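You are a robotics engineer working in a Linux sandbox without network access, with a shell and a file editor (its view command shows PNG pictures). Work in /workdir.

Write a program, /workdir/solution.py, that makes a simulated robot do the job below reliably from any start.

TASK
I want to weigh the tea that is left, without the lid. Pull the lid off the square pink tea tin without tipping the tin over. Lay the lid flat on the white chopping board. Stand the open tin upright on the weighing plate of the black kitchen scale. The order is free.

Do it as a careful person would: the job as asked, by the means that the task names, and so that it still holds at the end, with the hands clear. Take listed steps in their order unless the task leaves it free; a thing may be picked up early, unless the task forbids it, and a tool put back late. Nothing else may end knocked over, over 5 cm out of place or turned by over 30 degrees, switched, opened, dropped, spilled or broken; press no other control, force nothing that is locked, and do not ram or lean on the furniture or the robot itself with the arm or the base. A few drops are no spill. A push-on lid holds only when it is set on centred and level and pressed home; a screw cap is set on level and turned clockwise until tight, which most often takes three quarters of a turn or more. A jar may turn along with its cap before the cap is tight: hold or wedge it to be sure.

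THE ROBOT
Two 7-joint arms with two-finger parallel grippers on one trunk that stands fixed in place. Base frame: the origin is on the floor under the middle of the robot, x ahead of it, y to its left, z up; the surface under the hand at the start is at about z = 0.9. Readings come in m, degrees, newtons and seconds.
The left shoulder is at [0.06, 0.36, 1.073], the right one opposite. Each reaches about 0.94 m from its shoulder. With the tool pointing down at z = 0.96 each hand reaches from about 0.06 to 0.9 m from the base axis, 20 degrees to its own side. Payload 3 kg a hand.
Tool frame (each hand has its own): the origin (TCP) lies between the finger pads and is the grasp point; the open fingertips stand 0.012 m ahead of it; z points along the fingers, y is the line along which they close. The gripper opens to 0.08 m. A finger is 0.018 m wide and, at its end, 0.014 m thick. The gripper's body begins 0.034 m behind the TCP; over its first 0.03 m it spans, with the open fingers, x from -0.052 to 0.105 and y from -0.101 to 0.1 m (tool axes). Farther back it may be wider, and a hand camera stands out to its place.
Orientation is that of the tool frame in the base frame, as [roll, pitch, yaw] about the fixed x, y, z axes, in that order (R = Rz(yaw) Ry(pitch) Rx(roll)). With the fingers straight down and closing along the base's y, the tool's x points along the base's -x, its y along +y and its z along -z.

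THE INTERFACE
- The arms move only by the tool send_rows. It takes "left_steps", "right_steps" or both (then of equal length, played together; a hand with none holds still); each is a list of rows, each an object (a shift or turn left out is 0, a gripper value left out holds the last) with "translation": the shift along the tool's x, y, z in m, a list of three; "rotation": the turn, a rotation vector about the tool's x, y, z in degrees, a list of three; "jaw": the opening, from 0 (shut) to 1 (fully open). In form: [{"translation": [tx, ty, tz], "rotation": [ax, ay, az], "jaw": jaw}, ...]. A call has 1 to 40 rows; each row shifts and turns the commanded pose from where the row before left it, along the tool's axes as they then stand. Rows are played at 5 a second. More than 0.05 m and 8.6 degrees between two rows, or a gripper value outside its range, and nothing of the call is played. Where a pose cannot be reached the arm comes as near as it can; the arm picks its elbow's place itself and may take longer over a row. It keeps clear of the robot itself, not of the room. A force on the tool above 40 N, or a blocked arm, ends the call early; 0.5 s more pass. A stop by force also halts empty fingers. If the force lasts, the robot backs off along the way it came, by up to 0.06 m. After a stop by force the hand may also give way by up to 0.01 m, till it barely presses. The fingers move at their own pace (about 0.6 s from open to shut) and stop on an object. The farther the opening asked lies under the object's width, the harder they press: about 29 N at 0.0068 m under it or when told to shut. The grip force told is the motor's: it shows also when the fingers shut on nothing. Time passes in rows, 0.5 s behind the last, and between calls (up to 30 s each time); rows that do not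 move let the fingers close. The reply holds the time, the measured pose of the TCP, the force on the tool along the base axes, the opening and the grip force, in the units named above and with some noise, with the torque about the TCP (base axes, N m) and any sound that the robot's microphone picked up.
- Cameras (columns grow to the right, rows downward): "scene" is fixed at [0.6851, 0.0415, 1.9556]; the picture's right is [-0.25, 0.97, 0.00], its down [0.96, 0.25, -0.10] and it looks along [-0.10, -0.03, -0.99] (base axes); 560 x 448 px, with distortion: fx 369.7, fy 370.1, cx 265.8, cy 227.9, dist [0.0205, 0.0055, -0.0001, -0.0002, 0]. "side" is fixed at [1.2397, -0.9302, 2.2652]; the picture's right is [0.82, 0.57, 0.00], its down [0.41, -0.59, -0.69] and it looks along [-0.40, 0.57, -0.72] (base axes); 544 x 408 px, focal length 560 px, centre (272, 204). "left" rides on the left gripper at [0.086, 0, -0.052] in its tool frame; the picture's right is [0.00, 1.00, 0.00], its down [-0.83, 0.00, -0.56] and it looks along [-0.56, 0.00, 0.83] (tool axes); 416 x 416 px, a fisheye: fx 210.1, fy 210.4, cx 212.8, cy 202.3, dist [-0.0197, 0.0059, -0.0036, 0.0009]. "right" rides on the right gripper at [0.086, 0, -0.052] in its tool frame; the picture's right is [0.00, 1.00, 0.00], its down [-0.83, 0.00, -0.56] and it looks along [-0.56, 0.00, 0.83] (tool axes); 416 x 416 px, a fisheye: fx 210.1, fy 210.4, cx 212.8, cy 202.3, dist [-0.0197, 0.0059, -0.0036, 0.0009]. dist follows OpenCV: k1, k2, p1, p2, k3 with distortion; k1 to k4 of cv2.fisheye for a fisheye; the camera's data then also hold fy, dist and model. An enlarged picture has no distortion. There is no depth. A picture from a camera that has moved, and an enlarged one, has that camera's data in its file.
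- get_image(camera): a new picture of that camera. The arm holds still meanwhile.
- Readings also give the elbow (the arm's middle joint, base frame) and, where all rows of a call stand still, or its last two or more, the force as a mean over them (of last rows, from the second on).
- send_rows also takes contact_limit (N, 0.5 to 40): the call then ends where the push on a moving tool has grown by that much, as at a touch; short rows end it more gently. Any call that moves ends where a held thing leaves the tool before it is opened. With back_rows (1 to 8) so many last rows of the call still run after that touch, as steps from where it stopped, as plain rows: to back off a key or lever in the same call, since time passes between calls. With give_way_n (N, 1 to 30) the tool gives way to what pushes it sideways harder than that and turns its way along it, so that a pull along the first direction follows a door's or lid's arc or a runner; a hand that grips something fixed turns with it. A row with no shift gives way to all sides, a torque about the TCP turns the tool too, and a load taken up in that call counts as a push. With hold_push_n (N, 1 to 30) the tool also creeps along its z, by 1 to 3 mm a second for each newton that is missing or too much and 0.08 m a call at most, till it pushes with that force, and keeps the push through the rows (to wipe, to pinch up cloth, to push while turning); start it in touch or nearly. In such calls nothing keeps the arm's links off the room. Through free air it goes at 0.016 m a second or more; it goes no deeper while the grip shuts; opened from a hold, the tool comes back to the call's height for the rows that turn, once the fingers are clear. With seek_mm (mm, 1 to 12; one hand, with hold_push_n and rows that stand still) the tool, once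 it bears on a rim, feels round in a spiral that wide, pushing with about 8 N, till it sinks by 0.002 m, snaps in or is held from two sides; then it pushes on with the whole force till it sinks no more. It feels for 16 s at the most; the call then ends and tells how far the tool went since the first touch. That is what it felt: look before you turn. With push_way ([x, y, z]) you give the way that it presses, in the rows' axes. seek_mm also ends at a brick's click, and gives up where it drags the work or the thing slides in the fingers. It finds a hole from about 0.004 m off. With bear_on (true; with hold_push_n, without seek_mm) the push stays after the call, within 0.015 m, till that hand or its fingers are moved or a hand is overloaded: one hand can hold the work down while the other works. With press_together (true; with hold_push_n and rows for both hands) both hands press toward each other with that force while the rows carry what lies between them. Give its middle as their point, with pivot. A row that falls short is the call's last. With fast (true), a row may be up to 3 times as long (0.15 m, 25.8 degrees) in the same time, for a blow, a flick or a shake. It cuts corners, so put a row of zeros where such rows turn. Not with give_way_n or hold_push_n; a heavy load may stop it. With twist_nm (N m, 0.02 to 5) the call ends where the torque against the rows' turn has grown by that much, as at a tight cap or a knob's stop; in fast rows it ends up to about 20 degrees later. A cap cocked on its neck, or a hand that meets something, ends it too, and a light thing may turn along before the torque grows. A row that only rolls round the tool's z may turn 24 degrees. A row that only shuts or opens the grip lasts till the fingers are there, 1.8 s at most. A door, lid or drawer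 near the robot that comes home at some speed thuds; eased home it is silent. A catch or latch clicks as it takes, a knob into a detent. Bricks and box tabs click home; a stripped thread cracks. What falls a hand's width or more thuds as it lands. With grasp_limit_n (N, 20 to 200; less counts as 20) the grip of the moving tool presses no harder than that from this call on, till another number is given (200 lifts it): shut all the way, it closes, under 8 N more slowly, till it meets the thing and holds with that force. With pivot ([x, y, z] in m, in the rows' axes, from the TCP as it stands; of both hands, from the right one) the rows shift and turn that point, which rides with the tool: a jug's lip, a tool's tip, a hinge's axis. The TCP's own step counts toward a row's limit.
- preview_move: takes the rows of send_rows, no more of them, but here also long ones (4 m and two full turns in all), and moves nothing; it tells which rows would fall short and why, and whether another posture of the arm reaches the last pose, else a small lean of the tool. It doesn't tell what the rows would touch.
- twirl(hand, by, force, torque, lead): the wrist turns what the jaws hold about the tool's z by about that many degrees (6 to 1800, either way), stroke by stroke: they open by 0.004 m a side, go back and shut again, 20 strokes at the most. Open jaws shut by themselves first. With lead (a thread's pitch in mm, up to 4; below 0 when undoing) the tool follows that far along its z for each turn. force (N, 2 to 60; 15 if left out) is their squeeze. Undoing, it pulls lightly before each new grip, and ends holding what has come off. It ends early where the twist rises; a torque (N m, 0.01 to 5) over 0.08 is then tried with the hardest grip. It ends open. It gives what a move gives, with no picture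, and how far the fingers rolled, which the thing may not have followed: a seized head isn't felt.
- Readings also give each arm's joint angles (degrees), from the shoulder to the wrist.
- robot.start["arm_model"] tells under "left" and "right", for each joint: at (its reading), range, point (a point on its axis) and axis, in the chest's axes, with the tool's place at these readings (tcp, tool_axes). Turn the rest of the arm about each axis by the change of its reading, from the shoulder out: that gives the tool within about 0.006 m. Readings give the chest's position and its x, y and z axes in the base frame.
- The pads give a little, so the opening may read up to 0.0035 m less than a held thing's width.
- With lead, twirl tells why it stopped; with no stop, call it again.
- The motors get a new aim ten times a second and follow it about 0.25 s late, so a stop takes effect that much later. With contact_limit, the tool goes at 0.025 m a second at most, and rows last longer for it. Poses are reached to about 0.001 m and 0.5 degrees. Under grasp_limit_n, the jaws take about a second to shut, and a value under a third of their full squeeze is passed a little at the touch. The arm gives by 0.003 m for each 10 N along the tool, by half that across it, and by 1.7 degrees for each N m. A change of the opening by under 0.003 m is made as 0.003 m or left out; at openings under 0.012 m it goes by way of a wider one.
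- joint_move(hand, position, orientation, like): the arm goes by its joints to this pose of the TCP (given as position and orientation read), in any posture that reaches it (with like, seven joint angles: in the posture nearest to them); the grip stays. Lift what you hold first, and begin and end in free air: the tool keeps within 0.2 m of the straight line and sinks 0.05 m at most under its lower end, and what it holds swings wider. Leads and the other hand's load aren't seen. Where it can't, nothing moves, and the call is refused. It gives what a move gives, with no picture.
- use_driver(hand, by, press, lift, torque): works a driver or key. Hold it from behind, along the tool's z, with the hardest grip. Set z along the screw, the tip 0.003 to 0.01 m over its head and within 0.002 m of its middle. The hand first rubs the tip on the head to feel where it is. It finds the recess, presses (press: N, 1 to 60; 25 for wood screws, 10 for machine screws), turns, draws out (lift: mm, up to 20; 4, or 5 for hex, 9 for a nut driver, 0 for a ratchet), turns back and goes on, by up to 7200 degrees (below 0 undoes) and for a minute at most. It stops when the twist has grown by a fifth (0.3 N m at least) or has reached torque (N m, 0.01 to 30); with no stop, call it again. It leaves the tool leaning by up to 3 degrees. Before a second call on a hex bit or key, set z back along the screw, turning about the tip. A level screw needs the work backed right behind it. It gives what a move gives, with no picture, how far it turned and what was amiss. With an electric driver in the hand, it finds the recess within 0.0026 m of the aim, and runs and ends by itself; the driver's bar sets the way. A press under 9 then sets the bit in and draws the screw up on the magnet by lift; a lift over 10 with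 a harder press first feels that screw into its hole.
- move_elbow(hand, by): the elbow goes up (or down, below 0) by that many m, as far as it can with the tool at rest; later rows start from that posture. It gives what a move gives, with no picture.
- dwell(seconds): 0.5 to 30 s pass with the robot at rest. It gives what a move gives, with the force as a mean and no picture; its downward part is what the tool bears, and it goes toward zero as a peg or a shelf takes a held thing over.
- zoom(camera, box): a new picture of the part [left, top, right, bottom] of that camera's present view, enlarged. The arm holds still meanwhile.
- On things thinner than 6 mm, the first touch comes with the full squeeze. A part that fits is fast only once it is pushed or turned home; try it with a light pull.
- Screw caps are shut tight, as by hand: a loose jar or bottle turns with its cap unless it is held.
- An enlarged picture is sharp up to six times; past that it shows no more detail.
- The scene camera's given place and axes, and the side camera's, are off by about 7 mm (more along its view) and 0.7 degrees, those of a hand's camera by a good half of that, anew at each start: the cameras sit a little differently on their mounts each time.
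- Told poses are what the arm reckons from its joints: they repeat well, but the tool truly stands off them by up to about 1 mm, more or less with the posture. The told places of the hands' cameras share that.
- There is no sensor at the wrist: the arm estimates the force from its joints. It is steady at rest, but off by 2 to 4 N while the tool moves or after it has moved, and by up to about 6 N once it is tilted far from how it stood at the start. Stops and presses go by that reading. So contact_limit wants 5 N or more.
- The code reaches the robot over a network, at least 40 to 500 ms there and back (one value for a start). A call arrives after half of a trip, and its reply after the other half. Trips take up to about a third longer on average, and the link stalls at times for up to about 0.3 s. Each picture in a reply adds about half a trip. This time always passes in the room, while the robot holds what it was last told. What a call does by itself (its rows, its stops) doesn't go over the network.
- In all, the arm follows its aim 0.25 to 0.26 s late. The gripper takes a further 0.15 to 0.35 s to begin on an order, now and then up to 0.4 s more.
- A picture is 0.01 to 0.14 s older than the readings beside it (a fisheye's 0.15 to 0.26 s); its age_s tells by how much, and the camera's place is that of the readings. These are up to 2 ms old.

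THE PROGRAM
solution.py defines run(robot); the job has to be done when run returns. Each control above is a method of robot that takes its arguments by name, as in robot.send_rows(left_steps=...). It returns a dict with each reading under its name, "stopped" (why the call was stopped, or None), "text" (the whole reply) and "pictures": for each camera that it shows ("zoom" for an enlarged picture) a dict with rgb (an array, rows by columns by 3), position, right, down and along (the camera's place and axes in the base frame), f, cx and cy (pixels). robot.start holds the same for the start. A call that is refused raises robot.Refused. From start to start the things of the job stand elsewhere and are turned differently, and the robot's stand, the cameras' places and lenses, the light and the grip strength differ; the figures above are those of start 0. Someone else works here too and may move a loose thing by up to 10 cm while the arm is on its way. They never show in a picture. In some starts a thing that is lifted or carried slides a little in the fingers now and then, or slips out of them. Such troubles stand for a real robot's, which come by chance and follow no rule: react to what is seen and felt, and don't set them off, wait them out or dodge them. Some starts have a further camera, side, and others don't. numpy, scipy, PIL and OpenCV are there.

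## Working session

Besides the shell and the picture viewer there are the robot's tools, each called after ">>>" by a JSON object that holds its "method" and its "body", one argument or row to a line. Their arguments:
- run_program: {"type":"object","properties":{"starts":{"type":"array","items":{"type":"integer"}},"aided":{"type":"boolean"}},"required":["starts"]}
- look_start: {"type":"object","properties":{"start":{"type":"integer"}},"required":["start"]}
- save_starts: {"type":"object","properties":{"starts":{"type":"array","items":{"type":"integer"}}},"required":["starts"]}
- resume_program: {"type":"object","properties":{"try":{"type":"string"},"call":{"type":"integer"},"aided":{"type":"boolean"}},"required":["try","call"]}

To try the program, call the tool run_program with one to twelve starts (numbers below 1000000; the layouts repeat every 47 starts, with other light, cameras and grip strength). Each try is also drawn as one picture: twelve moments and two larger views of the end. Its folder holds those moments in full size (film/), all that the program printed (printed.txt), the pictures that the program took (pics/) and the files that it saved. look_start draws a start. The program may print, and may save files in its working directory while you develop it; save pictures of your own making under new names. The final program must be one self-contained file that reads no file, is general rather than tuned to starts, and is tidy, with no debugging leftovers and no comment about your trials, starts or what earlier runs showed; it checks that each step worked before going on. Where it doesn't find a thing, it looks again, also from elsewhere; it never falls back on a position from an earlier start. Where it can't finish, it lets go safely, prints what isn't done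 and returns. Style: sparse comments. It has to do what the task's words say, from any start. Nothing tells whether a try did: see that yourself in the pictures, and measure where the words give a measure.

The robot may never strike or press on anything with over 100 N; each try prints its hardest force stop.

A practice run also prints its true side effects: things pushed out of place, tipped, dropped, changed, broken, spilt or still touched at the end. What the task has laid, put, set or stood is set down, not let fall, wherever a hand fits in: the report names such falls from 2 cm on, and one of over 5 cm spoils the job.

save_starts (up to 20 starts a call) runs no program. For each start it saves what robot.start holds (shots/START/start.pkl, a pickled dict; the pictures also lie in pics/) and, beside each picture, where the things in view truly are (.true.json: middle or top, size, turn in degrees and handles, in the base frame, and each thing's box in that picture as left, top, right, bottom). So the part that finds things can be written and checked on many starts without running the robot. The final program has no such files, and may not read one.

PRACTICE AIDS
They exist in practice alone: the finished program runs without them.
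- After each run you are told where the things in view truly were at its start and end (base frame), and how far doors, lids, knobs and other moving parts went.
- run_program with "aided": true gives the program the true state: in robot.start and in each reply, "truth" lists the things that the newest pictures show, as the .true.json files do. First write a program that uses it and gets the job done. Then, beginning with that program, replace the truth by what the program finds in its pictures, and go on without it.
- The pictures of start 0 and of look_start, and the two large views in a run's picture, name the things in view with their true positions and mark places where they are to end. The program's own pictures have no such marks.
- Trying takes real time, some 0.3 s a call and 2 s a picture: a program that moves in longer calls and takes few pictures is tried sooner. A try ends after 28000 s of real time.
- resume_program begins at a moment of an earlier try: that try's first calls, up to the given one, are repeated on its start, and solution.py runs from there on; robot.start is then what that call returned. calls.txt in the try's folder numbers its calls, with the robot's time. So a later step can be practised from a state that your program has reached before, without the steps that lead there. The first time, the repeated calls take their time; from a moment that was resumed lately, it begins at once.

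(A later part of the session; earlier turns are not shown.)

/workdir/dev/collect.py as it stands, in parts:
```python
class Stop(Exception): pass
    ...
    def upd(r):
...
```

```bash
cd /workdir && ls -la . dev runs | head -100 && cat dev/lib.py dev/lib2.py dev/collect.py
```

```text
.:
total 40
drwxr-xr-x  7 agent agent  4096 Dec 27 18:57 .
drwxr-xr-x 22 root  root   4096 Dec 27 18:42 ..
drwxr-xr-x  2 agent agent  4096 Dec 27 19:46 dev
drwxr-xr-x  2 agent agent  4096 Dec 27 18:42 pics
drwxr-xr-x 15 agent agent  4096 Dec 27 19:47 runs
drwxr-xr-x 22 agent agent  4096 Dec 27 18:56 shots
-rw-r--r--  1 agent agent 11007 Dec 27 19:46 solution.py
drwxr-xr-x  3 agent agent  4096 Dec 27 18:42 start0

dev:
total 8744
drwxr-xr-x 2 agent agent    4096 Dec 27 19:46 .
drwxr-xr-x 7 agent agent    4096 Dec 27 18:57 ..
-rw-r--r-- 1 agent agent  323375 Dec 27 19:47 c.png
-rw-r--r-- 1 agent agent    7679 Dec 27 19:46 collect.py
-rw-r--r-- 1 agent agent     707 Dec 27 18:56 crop.py
-rw-r--r-- 1 agent agent    1030 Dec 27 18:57 e1.py
-rw-r--r-- 1 agent agent    1320 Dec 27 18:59 e2.py
-rw-r--r-- 1 agent agent    1216 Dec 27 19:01 e3.py
-rw-r--r-- 1 agent agent    1401 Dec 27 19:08 e4.py
-rw-r--r-- 1 agent agent    2245 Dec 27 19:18 e5.py
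-rw-r--r-- 1 agent agent    3064 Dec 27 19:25 e6.py
-rw-r--r-- 1 agent agent    2682 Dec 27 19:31 e7.py
-rw-r--r-- 1 agent agent     540 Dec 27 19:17 k2.py
-rw-r--r-- 1 agent agent    1463 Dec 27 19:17 kin.py
-rwxr-xr-x 1 agent agent      82 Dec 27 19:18 last.sh
-rw-r--r-- 1 agent agent    2465 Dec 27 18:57 lib.py
-rw-r--r-- 1 agent agent     863 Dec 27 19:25 lib2.py
-rw-r--r-- 1 agent agent 4232971 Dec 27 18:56 m1.png
-rw-r--r-- 1 agent agent 4302159 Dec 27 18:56 m2.png
-rw-r--r-- 1 agent agent     807 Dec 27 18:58 meas.py
-rw-r--r-- 1 agent agent     545 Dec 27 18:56 mont.py
-rw-r--r-- 1 agent agent     643 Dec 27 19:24 pics.py
-rw-r--r-- 1 agent agent     311 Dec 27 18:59 showkeep.py
-rw-r--r-- 1 agent agent     780 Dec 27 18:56 summ.py

runs:
total 60
drwxr-xr-x 15 agent agent 4096 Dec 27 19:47 .
drwxr-xr-x  7 agent agent 4096 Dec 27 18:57 ..
drwxr-xr-x  4 agent agent 4096 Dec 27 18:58 002_start0
drwxr-xr-x  4 agent agent 4096 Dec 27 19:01 003_start0
drwxr-xr-x  4 agent agent 4096 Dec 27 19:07 004_start0
drwxr-xr-x  4 agent agent 4096 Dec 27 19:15 005_start0
drwxr-xr-x  4 agent agent 4096 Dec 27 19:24 006_start0
drwxr-xr-x  4 agent agent 4096 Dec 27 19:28 007_start1
drwxr-xr-x  4 agent agent 4096 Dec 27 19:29 007_start2
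drwxr-xr-x  4 agent agent 4096 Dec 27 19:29 007_start3
drwxr-xr-x  4 agent agent 4096 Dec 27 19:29 007_start4
drwxr-xr-x  4 agent agent 4096 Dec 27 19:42 008_start2
drwxr-xr-x  4 agent agent 4096 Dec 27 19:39 008_start3
drwxr-xr-x  4 agent agent 4096 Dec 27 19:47 009_start5
drwxr-xr-x  4 agent agent 4096 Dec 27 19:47 009_start6
import numpy as np, cv2, pickle
from scipy.spatial.transform import Rotation as Rot
def Rof(o): return Rot.from_euler('xyz',o,degrees=True).as_matrix()
def eul(R): return Rot.from_matrix(R).as_euler('xyz',degrees=True).tolist()
def Rz(a): return Rot.from_euler('z',a,degrees=True).as_matrix()
def Ry(a): return Rot.from_euler('y',a,degrees=True).as_matrix()
def Rx(a): return Rot.from_euler('x',a,degrees=True).as_matrix()
DOWN=np.diag([-1.,1,-1])
class Bot:
    def __init__(s,robot):
        s.r=robot; s.last=robot.start
    def pose(s,h): return np.array(s.last[h+'_position']),Rof(s.last[h+'_orientation'])
    def rows(s,p0,R0,p1,R1,step=0.04,deg=8,jaw=None):
        rv=Rot.from_matrix(R0.T@R1).as_rotvec(degrees=True)
        n=int(max(1,np.ceil(np.linalg.norm(p1-p0)/step),np.ceil(np.linalg.norm(rv)/deg)))
        out=[];R=R0
        for i in range(n):
            r={'translation':(R.T@(p1-p0)/n).tolist(),'rotation':(rv/n).tolist()}
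            if jaw is not None: r['jaw']=jaw
            out.append(r); R=R@Rot.from_rotvec(rv/n,degrees=True).as_matrix()
        return out
    def go(s,h,p,R=None,step=0.04,deg=8,jaw=None,**k):
        p0,R0=s.pose(h); R=R0 if R is None else R
        rows=s.rows(p0,R0,np.array(p,float),R,step,deg,jaw)
        for i in range(0,len(rows),40):
            s.last=s.r.send_rows(**{h+'_steps':rows[i:i+40]},**k)
            if s.last['stopped']: break
        s.show(h,p); return s.last
    def jaw(s,h,j,**k):
        s.last=s.r.send_rows(**{h+'_steps':[{'jaw':j}]},**k); s.show(h); return s.last
    def show(s,h,p=None):
        l=s.last
        print(h,None if p is None else np.round(p,4).tolist(),'->',l[h+'_position'],l[h+'_orientation'],'F',l[h+'_force'],'M',l[h+'_moment'],'w',l[h+'_grip_width'],l[h+'_finger_force'],'q',l[h+'_joint angles'],'stop',l['stopped'])
def truth(d,name):
    return [t for t in d['truth'] if t['name']==name]
def project(c,P):
    P=np.asarray(P,float); d=P-c['position']
    x,y,z=d@c['right'],d@c['down'],d@c['along']
    m=c.get('model'); k=c.get('dist')
    if m=='fisheye':
        r=np.hypot(x,y); t=np.arctan2(r,z); t2=t*t
        s=t*(1+t2*(k[0]+t2*(k[1]+t2*(k[2]+t2*k[3]))))/np.maximum(r,1e-9)
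        u,v=x*s,y*s
    else:
        u,v=x/z,y/z
        if m=='radial':
            r2=u*u+v*v; s=1+r2*(k[0]+r2*(k[1]+r2*k[4]))
            u,v=u*s+2*k[2]*u*v+k[3]*(r2+2*u*u),v*s+k[2]*(r2+2*v*v)+2*k[3]*u*v
    return np.stack([c['cx']+c['f']*u,c['cy']+c.get('fy',c['f'])*v],-1)
def side(head,dip): return Rz(head)@Ry(-(90-dip))@Rz(180)@DOWN
class Arm:
    def __init__(s,bot,h):
        s.b=bot; s.h=h; s.cp,s.cR=s.pose()
    def pose(s): return s.b.pose(s.h)
    def get(s,k): return np.array(s.b.last[s.h+'_'+k])
    def go(s,p=None,R=None,step=0.04,deg=8,jaw=None,quiet=False,**k):
        p=s.cp if p is None else np.array(p,float); R=s.cR if R is None else R
        rows=s.b.rows(s.cp,s.cR,p,R,step,deg,jaw)
        for i in range(0,len(rows),40):
            s.b.last=r=s.b.r.send_rows(**{s.h+'_steps':rows[i:i+40]},**k)
            if r['stopped']: break
        if r['stopped']: s.cp,s.cR=s.pose()
        else: s.cp,s.cR=p,R
        if not quiet: s.b.show(s.h,p)
        extra=[l for l in r['text'].split('\n') if not l.startswith(('left','right','chest','time'))]

        return r
    def jaw(s,j,**k): return s.b.jaw(s.h,j,**k)
class Stop(Exception): pass
def run(robot):
    log=open('log.txt','w'); data=[]
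    try: main(robot,log,data)
    except Stop as e: print('STOP',e)
    finally: pickle.dump(data,open('data.pkl','wb'))
def main(robot,log,data):
    st={'r':robot.start}; known={}; prev={}; tag=['start']
    def upd(r):
        st['r']=r
        for x in r['truth']: known[x['name']+('_top' if 'top' in x else '')]=x
        for k in ('chopping board','kitchen scale pan_top','tea tin','lid'):
            if k not in known: continue
            v=np.array(known[k].get('centre',known[k].get('top')))
            held=(k=='tea tin' and min(r['left_grip_width'],r['right_grip_width'])<0.079) or (k=='lid' and r['right_grip_width']<0.079)
            if k in prev and not held and np.abs(v-prev[k]).max()>0.012:
                print('MOVED',tag[0],r['time_s'],k,prev[k],v,known[k]['yaw'],'L',r['left_position'],'R',r['right_position'])
            prev[k]=v
        return r
    def pose(h): return np.array(st['r'][h+'_position']),Rof(st['r'][h+'_orientation'])
    def snap(name,*cams):
        for c in cams:
            r=upd(robot.get_image(camera=c))
            data.append(dict(tag=name,cam=c,pic=r['pictures'][c],known=dict(known),t=r['time_s'],left=pose('left'),right=pose('right')))
    def move(tg,speed=0.2,turn=40,jaw=None,**k):
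        n=1
        for h,(p,R) in tg.items():
            p0,R0=pose(h); n=max(n,np.linalg.norm(np.array(p)-p0)/(speed*0.2),np.degrees(Rot.from_matrix(R0.T@R).magnitude())/(turn*0.2))
        n=int(np.ceil(n)); w=np.ones(n) if 'contact_limit' in k else np.r_[0.5,np.ones(n-1),0.5]
        w=w/w.sum(); steps={}
        for h,(p,R) in tg.items():
            p0,Q=pose(h); rv=Rot.from_matrix(Q.T@R).as_rotvec(degrees=True); rows=[]
            for s in w:
                rows.append({'translation':(Q.T@(np.array(p)-p0)*s).tolist(),'rotation':(rv*s).tolist()})
                if jaw is not None: rows[-1]['jaw']=jaw
                Q=Q@Rot.from_rotvec(rv*s,degrees=True).as_matrix()
            steps[h+'_steps']=rows+([] if 'contact_limit' in k else [{}])
        r=upd(robot.send_rows(**steps,**k))
        for h,(p,R) in tg.items():
            P,Q=pose(h); n='lid' if h=='right' else 'tea tin'
            print(f"{r['time_s']:.1f}",tag[0],h[0],np.round(P,4).tolist(),'err',np.round(Q.T@(P-p)*1000,1).tolist(),round(np.degrees(Rot.from_matrix(Q.T@R).magnitude()),1),'w',r[h+'_grip_width'],'rel',np.round(Q.T@(known[n]['centre']-P)*1000).astype(int).tolist(),known[n]['tilt'],(r['stopped'] or '')[:100],[x for x in r['text'].split('\n') if not x.startswith(('left','right','chest','time','stopped'))] or '',file=log,flush=True)
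        return r
    def go(h,p,R=None,**k): return move({h:(p,pose(h)[1] if R is None else R)},**k)
    def by(h,d,**k): return go(h,pose(h)[0]+d,**k)
    def jaw(h,w): return upd(robot.send_rows(**{h+'_steps':[{'jaw':w/0.08}]}))[h+'_grip_width']
    upd(robot.start)
    for c,p in robot.start['pictures'].items(): data.append(dict(tag='start',cam=c,pic=p,known=dict(known),t=0,left=pose('left'),right=pose('right')))
    def lidpose():
        c=np.array(known['lid']['centre'])+[0,0,0.009]; return c,Rz((known['lid']['yaw']+45)%90-45+90)@DOWN
    c,R=lidpose()
    tag[0]='survey'
    move({'right':([0.52,-0.3,1.2],Rz(45)@Ry(-15)@DOWN),'left':([0.7,0.25,1.17],Rz(-20)@Ry(-20)@DOWN)}); snap('s1','left','right')
    move({'right':(c-0.07*R[:,0]+[0,0,0.13],R),'left':([0.55,0.3,1.2],Rz(-70)@Rx(-25)@DOWN)}); snap('s2','left','right','scene')
    def grip(dx,top=True):
        for i,dy in enumerate((0,0.0013,-0.0013,0,0.0008,-0.0008)):
            c,R=lidpose(); p=c+dx*R[:,0]+dy*R[:,1]
            go('right',p+[0,0,0.025],R,jaw=1); go('right',p+[0,0,0.021],R)
            if i==0: snap('hover','right')
            if np.linalg.norm(lidpose()[0]-c)>0.003: continue
            by('right',[0,0,-0.016],speed=0.01,contact_limit=6)
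            if abs(jaw('right',0.068)-0.077)<0.001: return
            jaw('right',0.08); by('right',[0,0,0.012])
        raise Stop('no grip')
    tag[0]='grip'; grip(0); snap('gripped','right')
    W=np.array([known['chopping board_top']['top'][0],min(-0.2,known['chopping board_top']['top'][1]-0.27),0]); z=pose('right')[0][2]
    tag[0]='toW'
    by('right',[0,0,0.007],speed=0.03); r=go('right',W+[0,0,z+0.007],Rz(90)@DOWN,speed=0.1,turn=25)
    if r['right_grip_width']<0.07: raise Stop('lost closed tin')
    by('right',[0,0,-0.012],speed=0.01,contact_limit=5); jaw('right',0.08); by('right',[0,0,0.02]); snap('hover','right')
    tag[0]='side'
    c,R=lidpose(); head=np.degrees(np.arctan2(R[1,0],R[0,0])); S=side(head,0); W=c*[1,1,0]+[0,0,0.971]
    go('left',W-0.2*S[:,2]+[0,0,0.13],side(head,25)); snap('s3','left')
    go('left',W-0.09*S[:,2],S); snap('pre','left')
    if np.linalg.norm(lidpose()[0]-c)>0.003: raise Stop('moved')
    go('left',W-0.009*S[:,2],S,speed=0.025,contact_limit=7)
    if jaw('left',0)<0.07: raise Stop('no tin')
    tag[0]='pull'; grip(0.012)
    by('right',[0,0,0.028],speed=0.015); snap('pulled','left','right')
    by('right',[0,-0.12,0],speed=0.15); by('right',[0,0,-0.115],speed=0.2); r=by('right',[0,0,-0.02],speed=0.01,contact_limit=5)
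    if r['right_grip_width']<0.07: raise Stop('lost lid')
    tag[0]='tin'; snap('held','left','scene')
    by('left',[0,0,0.022],speed=0.05); z=pose('left')[0][2]
    def carry(p,head):
        S=side(head,0); r=go('left',np.array(p)-0.009*S[:,2],S,speed=0.1,turn=25)
        if r['left_grip_width']<0.07 or known['tea tin']['centre'][2]<pose('left')[0][2]-0.0245: snap('slipped','left'); jaw('left',0.08); by('left',-0.07*S[:,2]); snap('free','left'); raise Stop('tin slipped')
        snap('held','left')
    pan=np.array(known['kitchen scale pan_top']['top'])
    carry([W[0]+0.02,-0.05,z],-78); carry([W[0]+0.06,pan[1]-0.06,z],-62); snap('near','scene')
    pan=np.array(known['kitchen scale pan_top']['top'])
    carry([pan[0]-0.19,pan[1]+0.005,z+0.006],-50); snap('near','scene')
    pan=np.array(known['kitchen scale pan_top']['top'])
    carry([pan[0],pan[1],z+0.006],-40); snap('near','scene')
    by('left',[0,0,-0.02],speed=0.01,contact_limit=5); jaw('left',0.08); P,S=pose('left')
    by('left',-0.08*S[:,2],speed=0.06); snap('free','left')
    go('left',P-0.13*S[:,2]+[0,0,0.08],side(-40,20)); snap('free2','left')
    go('left',[0.55,0.45,1.2],side(-40,30)); snap('clear','scene')
    tag[0]='lid'
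    T=np.array(known['chopping board_top']['top'])+[-0.01,-0.06,0]
    by('right',[0,0,0.022],speed=0.05); z=pose('right')[0][2]
    r=go('right',[T[0],T[1]-0.22,z],speed=0.12); snap('lidheld','right')
    T=np.array(known['chopping board_top']['top'])+[-0.01,-0.06,0]
    r=go('right',[T[0],T[1],z],speed=0.12)
    if r['right_grip_width']>0.07: by('right',[0,0,-0.02],speed=0.01,contact_limit=5)
    jaw('right',0.08); by('right',[0,0,0.02]); snap('hoverlow','right'); by('right',[0,0.03,0.12]); snap('toplow','right','scene')
    go('right',[0.5,-0.3,1.15])
    tag[0]='tilt'; rng=np.random.default_rng(int(abs(robot.start['left_position'][0])*1e4))
    go('left',P-0.13*S[:,2]+[0,0,0.08],side(-40,20)); go('left',P-0.08*S[:,2],S); go('left',P,S,speed=0.025,contact_limit=7)
    if jaw('left',0)<0.07: raise Stop('no tin 2')
    by('left',[0,0,0.008]); d=[[0,-0.098,0],[0.105,0,0],[0.0,0.092,0]][rng.integers(2)] if pan[0]<0.83 else [0,-0.098,0]
    go('left',pose('left')[0]+d-[0.02*(pan[0]>0.9),0,0],side(rng.uniform(-50,-30),0),speed=0.08); by('left',[0,0,-0.016],speed=0.01,contact_limit=5); jaw('left',0.08); snap('tiltopen','left'); P,S=pose('left')
    by('left',-0.07*S[:,2],speed=0.06); snap('free','left')
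    go('left',P-0.11*S[:,2]+[0,0,0.07],S@Ry(-20)); snap('free2','left')
```

```bash
cd /workdir && python3 - <<'E'
s=open('dev/collect.py').read()
s=s.replace("""    def upd(r):
        st['r']=r
""","""    def upd(r0):
        if 'left_position' in r0: st['r']=r0
        r=dict(st['r'],truth=r0['truth'])
""").replace("""            prev[k]=v
        return r
""","""            prev[k]=v
        return r0
""").replace("t=r['time_s'],left","t=st['r']['time_s'],left")
open('dev/collect.py','w').write(s)
E
cat dev/lib.py dev/lib2.py dev/collect.py > solution.py; cat dev/pics.py dev/last.sh
```

```text
import cv2,numpy as np,sys,glob,os
fs=[f for f in sorted(glob.glob(sys.argv[1]+'/pics/*.png'))]
if len(sys.argv)>2: fs=[f for f in fs if any(k in os.path.basename(f) for k in sys.argv[2].split(','))]
if len(sys.argv)>3: fs=eval('fs['+sys.argv[3]+']')
ims=[]
for f in fs:
    im=cv2.resize(cv2.imread(f),(416,416) if 'sc' not in f and 'side' not in f else (416,333)); im=cv2.copyMakeBorder(im,0,416-im.shape[0],0,0,0)
    cv2.putText(im,os.path.basename(f)[:-4],(3,16),0,0.55,(0,255,255),2); ims.append(im)
while len(ims)%4: ims.append(ims[0]*0)
cv2.imwrite('/workdir/dev/c.png',np.vstack([np.hstack(ims[i:i+4]) for i in range(0,len(ims),4)]))
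d=$(ls -d /workdir/runs/* | tail -${1:-1} | head -1); echo $d; cat $d/printed.txt
```

>>> {"method": "run_program", "body": {
  "starts": [5,6],
  "aided": true
}}

```text
start 5: the program ran to its end; ended at 115 s after 83 calls; force stops 0; side effects: none; picture: runs/010_start5/film.png
truly, at the start (base frame, m): tea tin middle [0.591, -0.179, 0.956], turned -144.0 degrees; lid middle [0.591, -0.179, 1.007], turned -144.0 degrees; chopping board top [0.515, 0.067, 0.912], turned 86.0 degrees; kitchen scale pan top [0.808, 0.251, 0.918], turned -86.0 degrees; chopping board middle [0.515, 0.067, 0.906], turned 86.0 degrees; kitchen scale tare button middle [0.708, 0.189, 0.919], slid to -0.0 (shut 0.0, open 0.002); spoon middle [0.682, -0.415, 0.909], turned 85.0 degrees; deep china bowl middle [0.718, -0.162, 0.926], turned -90.0 degrees; kitchen scale middle [0.79, 0.25, 0.909], turned -86.0 degrees; glass sugar bowl middle [0.77, -0.288, 0.926], turned -90.0 degrees
truly, at the end (base frame, m): tea tin middle [0.812, 0.137, 0.968], turned -145.0 degrees; lid middle [0.505, 0.019, 0.921], turned -179.0 degrees; chopping board top [0.515, 0.067, 0.912], turned 86.0 degrees; kitchen scale pan top [0.808, 0.251, 0.918], turned -86.0 degrees; kitchen scale tare button middle [0.708, 0.189, 0.919], slid to -0.0 (shut 0.0, open 0.002); kitchen scale middle [0.79, 0.25, 0.909], turned -86.0 degrees; ladle middle [0.78, 0.415, 0.93], turned -2.0 degrees; banana middle [0.962, 0.25, 0.919], turned -90.0 degrees; chopping board middle [0.515, 0.067, 0.906], turned 86.0 degrees; spoon middle [0.682, -0.415, 0.909], turned 85.0 degrees; teaspoon middle [0.718, -0.065, 0.907], turned -10.0 degrees; deep china bowl middle [0.718, -0.162, 0.926],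 turned -90.0 degrees; cream china bowl middle [0.845, -0.056, 0.919], turned -90.0 degrees; glass sugar bowl middle [0.77, -0.288, 0.926], turned -90.0 degrees; food tub lid middle [0.92, 0.525, 0.97], turned -90.0 degrees; food tub middle [0.92, 0.525, 0.935], turned -90.0 degrees
truly, parts that move: kitchen scale tare button slides from 0 (shut) to 2 (open) mm: -0 at the start, -0 to -0 on the way, -0 at the end

start 6: the program ran to its end; ended at 53 s after 44 calls; force stops 0; side effects: tea tin/cap is still touched; picture: runs/010_start6/film.png
truly, at the start (base frame, m): tea tin middle [0.522, -0.172, 0.956], turned 94.0 degrees; lid middle [0.522, -0.172, 1.007], turned 94.0 degrees; chopping board top [0.568, 0.334, 0.912], turned -102.0 degrees; kitchen scale pan top [0.858, 0.201, 0.918], turned -86.0 degrees; chopping board middle [0.568, 0.334, 0.906], turned -102.0 degrees; kitchen scale tare button middle [0.758, 0.139, 0.919], slid to -0.0 (shut 0.0, open 0.002); kitchen scale middle [0.84, 0.2, 0.909], turned -86.0 degrees; deep china bowl middle [0.768, -0.212, 0.926], turned -90.0 degrees; ladle middle [0.83, 0.365, 0.93], turned -2.0 degrees
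truly, at the end (base frame, m): tea tin middle [0.587, -0.046, 0.956], turned 102.0 degrees; lid middle [0.569, -0.32, 0.909], turned 90.0 degrees; chopping board top [0.568, 0.334, 0.912], turned -102.0 degrees; kitchen scale pan top [0.858, 0.201, 0.918], turned -86.0 degrees; spoon middle [0.732, -0.465, 0.909], turned 85.0 degrees; kitchen scale tare button middle [0.758, 0.139, 0.919], slid to -0.0 (shut 0.0, open 0.002); deep china bowl middle [0.768, -0.212, 0.926], turned -90.0 degrees; glass sugar bowl middle [0.82, -0.338, 0.926], turned -90.0 degrees; teaspoon middle [0.768, -0.115, 0.907], turned -10.0 degrees; fluted glass bowl middle [0.859, -0.443, 0.928], turned -90.0 degrees; chopping board middle [0.568, 0.334, 0.906], turned -102.0 degrees; saffron box middle [0.896, -0.298, 0.925], turned -92.0 degrees; kitchen scale middle [0.84, 0.2, 0.909], turned -86.0 degrees; saffron box lid middle [0.897, -0.299, 0.93], turned -92.0 degrees; smoked glass bowl middle [0.889, -0.208, 0.926], turned -90.0 degrees; grape middle [0.925, -0.315, 0.914], turned -90.0 degrees
truly, parts that move: kitchen scale tare button slides from 0 (shut) to 2 (open) mm: -0 at the start, -0 to -0 on the way, -0 at the end
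STOP tin slipped
```

```bash
cd /workdir && cat runs/010_start6/log.txt | cut -c1-220; python3 dev/pics.py runs/010_start6 left,right,scene 3:27
```

```text
2.2 survey r [0.5198, -0.2998, 1.1999] err [0.0, 0.3, 0.1] 0.2 w 0.08 rel [-39, 88, 210] 0  
2.2 survey l [0.7005, 0.2498, 1.1704] err [-0.6, -0.0, -0.2] 0.3 w 0.08 rel [95, -457, 194] 0  
4.9 survey r [0.5171, -0.1018, 1.1447] err [-0.4, -0.0, 1.3] 0.4 w 0.08 rel [70, 0, 138] 0  
4.9 survey l [0.5495, 0.3, 1.1993] err [0.2, -0.1, 0.8] 0.4 w 0.08 rel [-434, -66, 301] 0  
6.9 grip r [0.5221, -0.1725, 1.0413] err [0.5, -0.1, -0.3] 0.3 w 0.08 rel [-1, 0, 34] 0  
8.1 grip r [0.5224, -0.1725, 1.0375] err [0.5, -0.4, -0.5] 0.5 w 0.08 rel [0, 0, 31] 0  
10.7 grip r [0.5227, -0.1724, 1.0253] err [-0.1, -0.3, -3.8] 0.2 w 0.08 rel [0, 1, 18] 0 stopped in row 9 (right hand): the force on the tool changed by as much as was asked; the commanded  
13.3 toW r [0.5221, -0.1727, 1.0317] err [0.3, 0.4, 0.8] 0.0 w 0.0768 rel [-1, 0, 18] 0  
14.8 toW r [0.5683, -0.1996, 1.033] err [-0.4, -0.3, -0.5] 0.2 w 0.0768 rel [-1, -1, 18] 0  
16.9 toW r [0.5682, -0.2001, 1.0257] err [0.5, 0.1, -4.7] 0.1 w 0.0768 rel [0, -1, 19] 0 stopped in row 7 (right hand): the force on the tool changed by as much as was asked; the commanded  
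19.3 toW r [0.5682, -0.1999, 1.0457] err [0.0, 0.0, 0.0] 0.1 w 0.08 rel [0, -1, 39] 0  
24.1 side l [0.5685, 0.0005, 1.1007] err [-0.5, 0.5, -0.3] 0.1 w 0.08 rel [-47, -1, 243] 0  
26.2 side l [0.5696, -0.11, 0.9702] err [-0.8, -0.6, -0.0] 0.1 w 0.08 rel [-14, 0, 90] 0  
30.2 side l [0.5693, -0.1915, 0.9695] err [-1.5, -0.3, 0.5] 0.1 w 0.08 rel [-13, 0, 9] 0  
33.0 pull r [0.5691, -0.2117, 1.0403] err [-0.3, -0.1, 0.7] 0.2 w 0.08 rel [-12, 0, 33] 0  
34.2 pull r [0.5691, -0.2115, 1.037] err [-0.5, -0.1, -0.0] 0.3 w 0.08 rel [-12, 0, 30] 0  
36.8 pull r [0.5692, -0.2116, 1.0254] err [0.1, -0.1, -4.4] 0.1 w 0.08 rel [-12, 0, 18] 0 stopped in row 9 (right hand): the force on the tool changed by as much as was asked; the commanded  
40.9 pull r [0.5691, -0.2118, 1.0533] err [0.2, -0.3, 0.1] 0.1 w 0.0768 rel [-12, 0, 18] 0  ['heard: pop']
42.8 pull r [0.5685, -0.3321, 1.0529] err [0.3, 0.6, 0.4] 0.0 w 0.0768 rel [-11, -1, 18] 0  
44.4 pull r [0.5689, -0.332, 0.9381] err [-0.1, -0.4, -0.2] 0.0 w 0.0768 rel [-11, 0, 19] 3  
46.6 pull r [0.5691, -0.3319, 0.9279] err [-0.1, -0.2, -9.8] 0.2 w 0.0768 rel [-11, 0, 19] 0 stopped in row 8 (right hand): the force on the tool changed by as much as was asked; the commanded  
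48.4 tin l [0.5695, -0.1912, 0.9931] err [0.4, -0.5, -0.1] 0.1 w 0.0736 rel [-37, 1, 5] 0  
50.9 tin l [0.5866, -0.0415, 0.9932] err [0.1, 0.6, 0.2] 0.1 w 0.0736 rel [-37, 1, 4] 0  
53.3 tin l [0.5722, 0.0273, 0.9932] err [-0.0, -0.2, -0.3] 0.0 w 0.08 rel [-37, 1, 75] 0  
```

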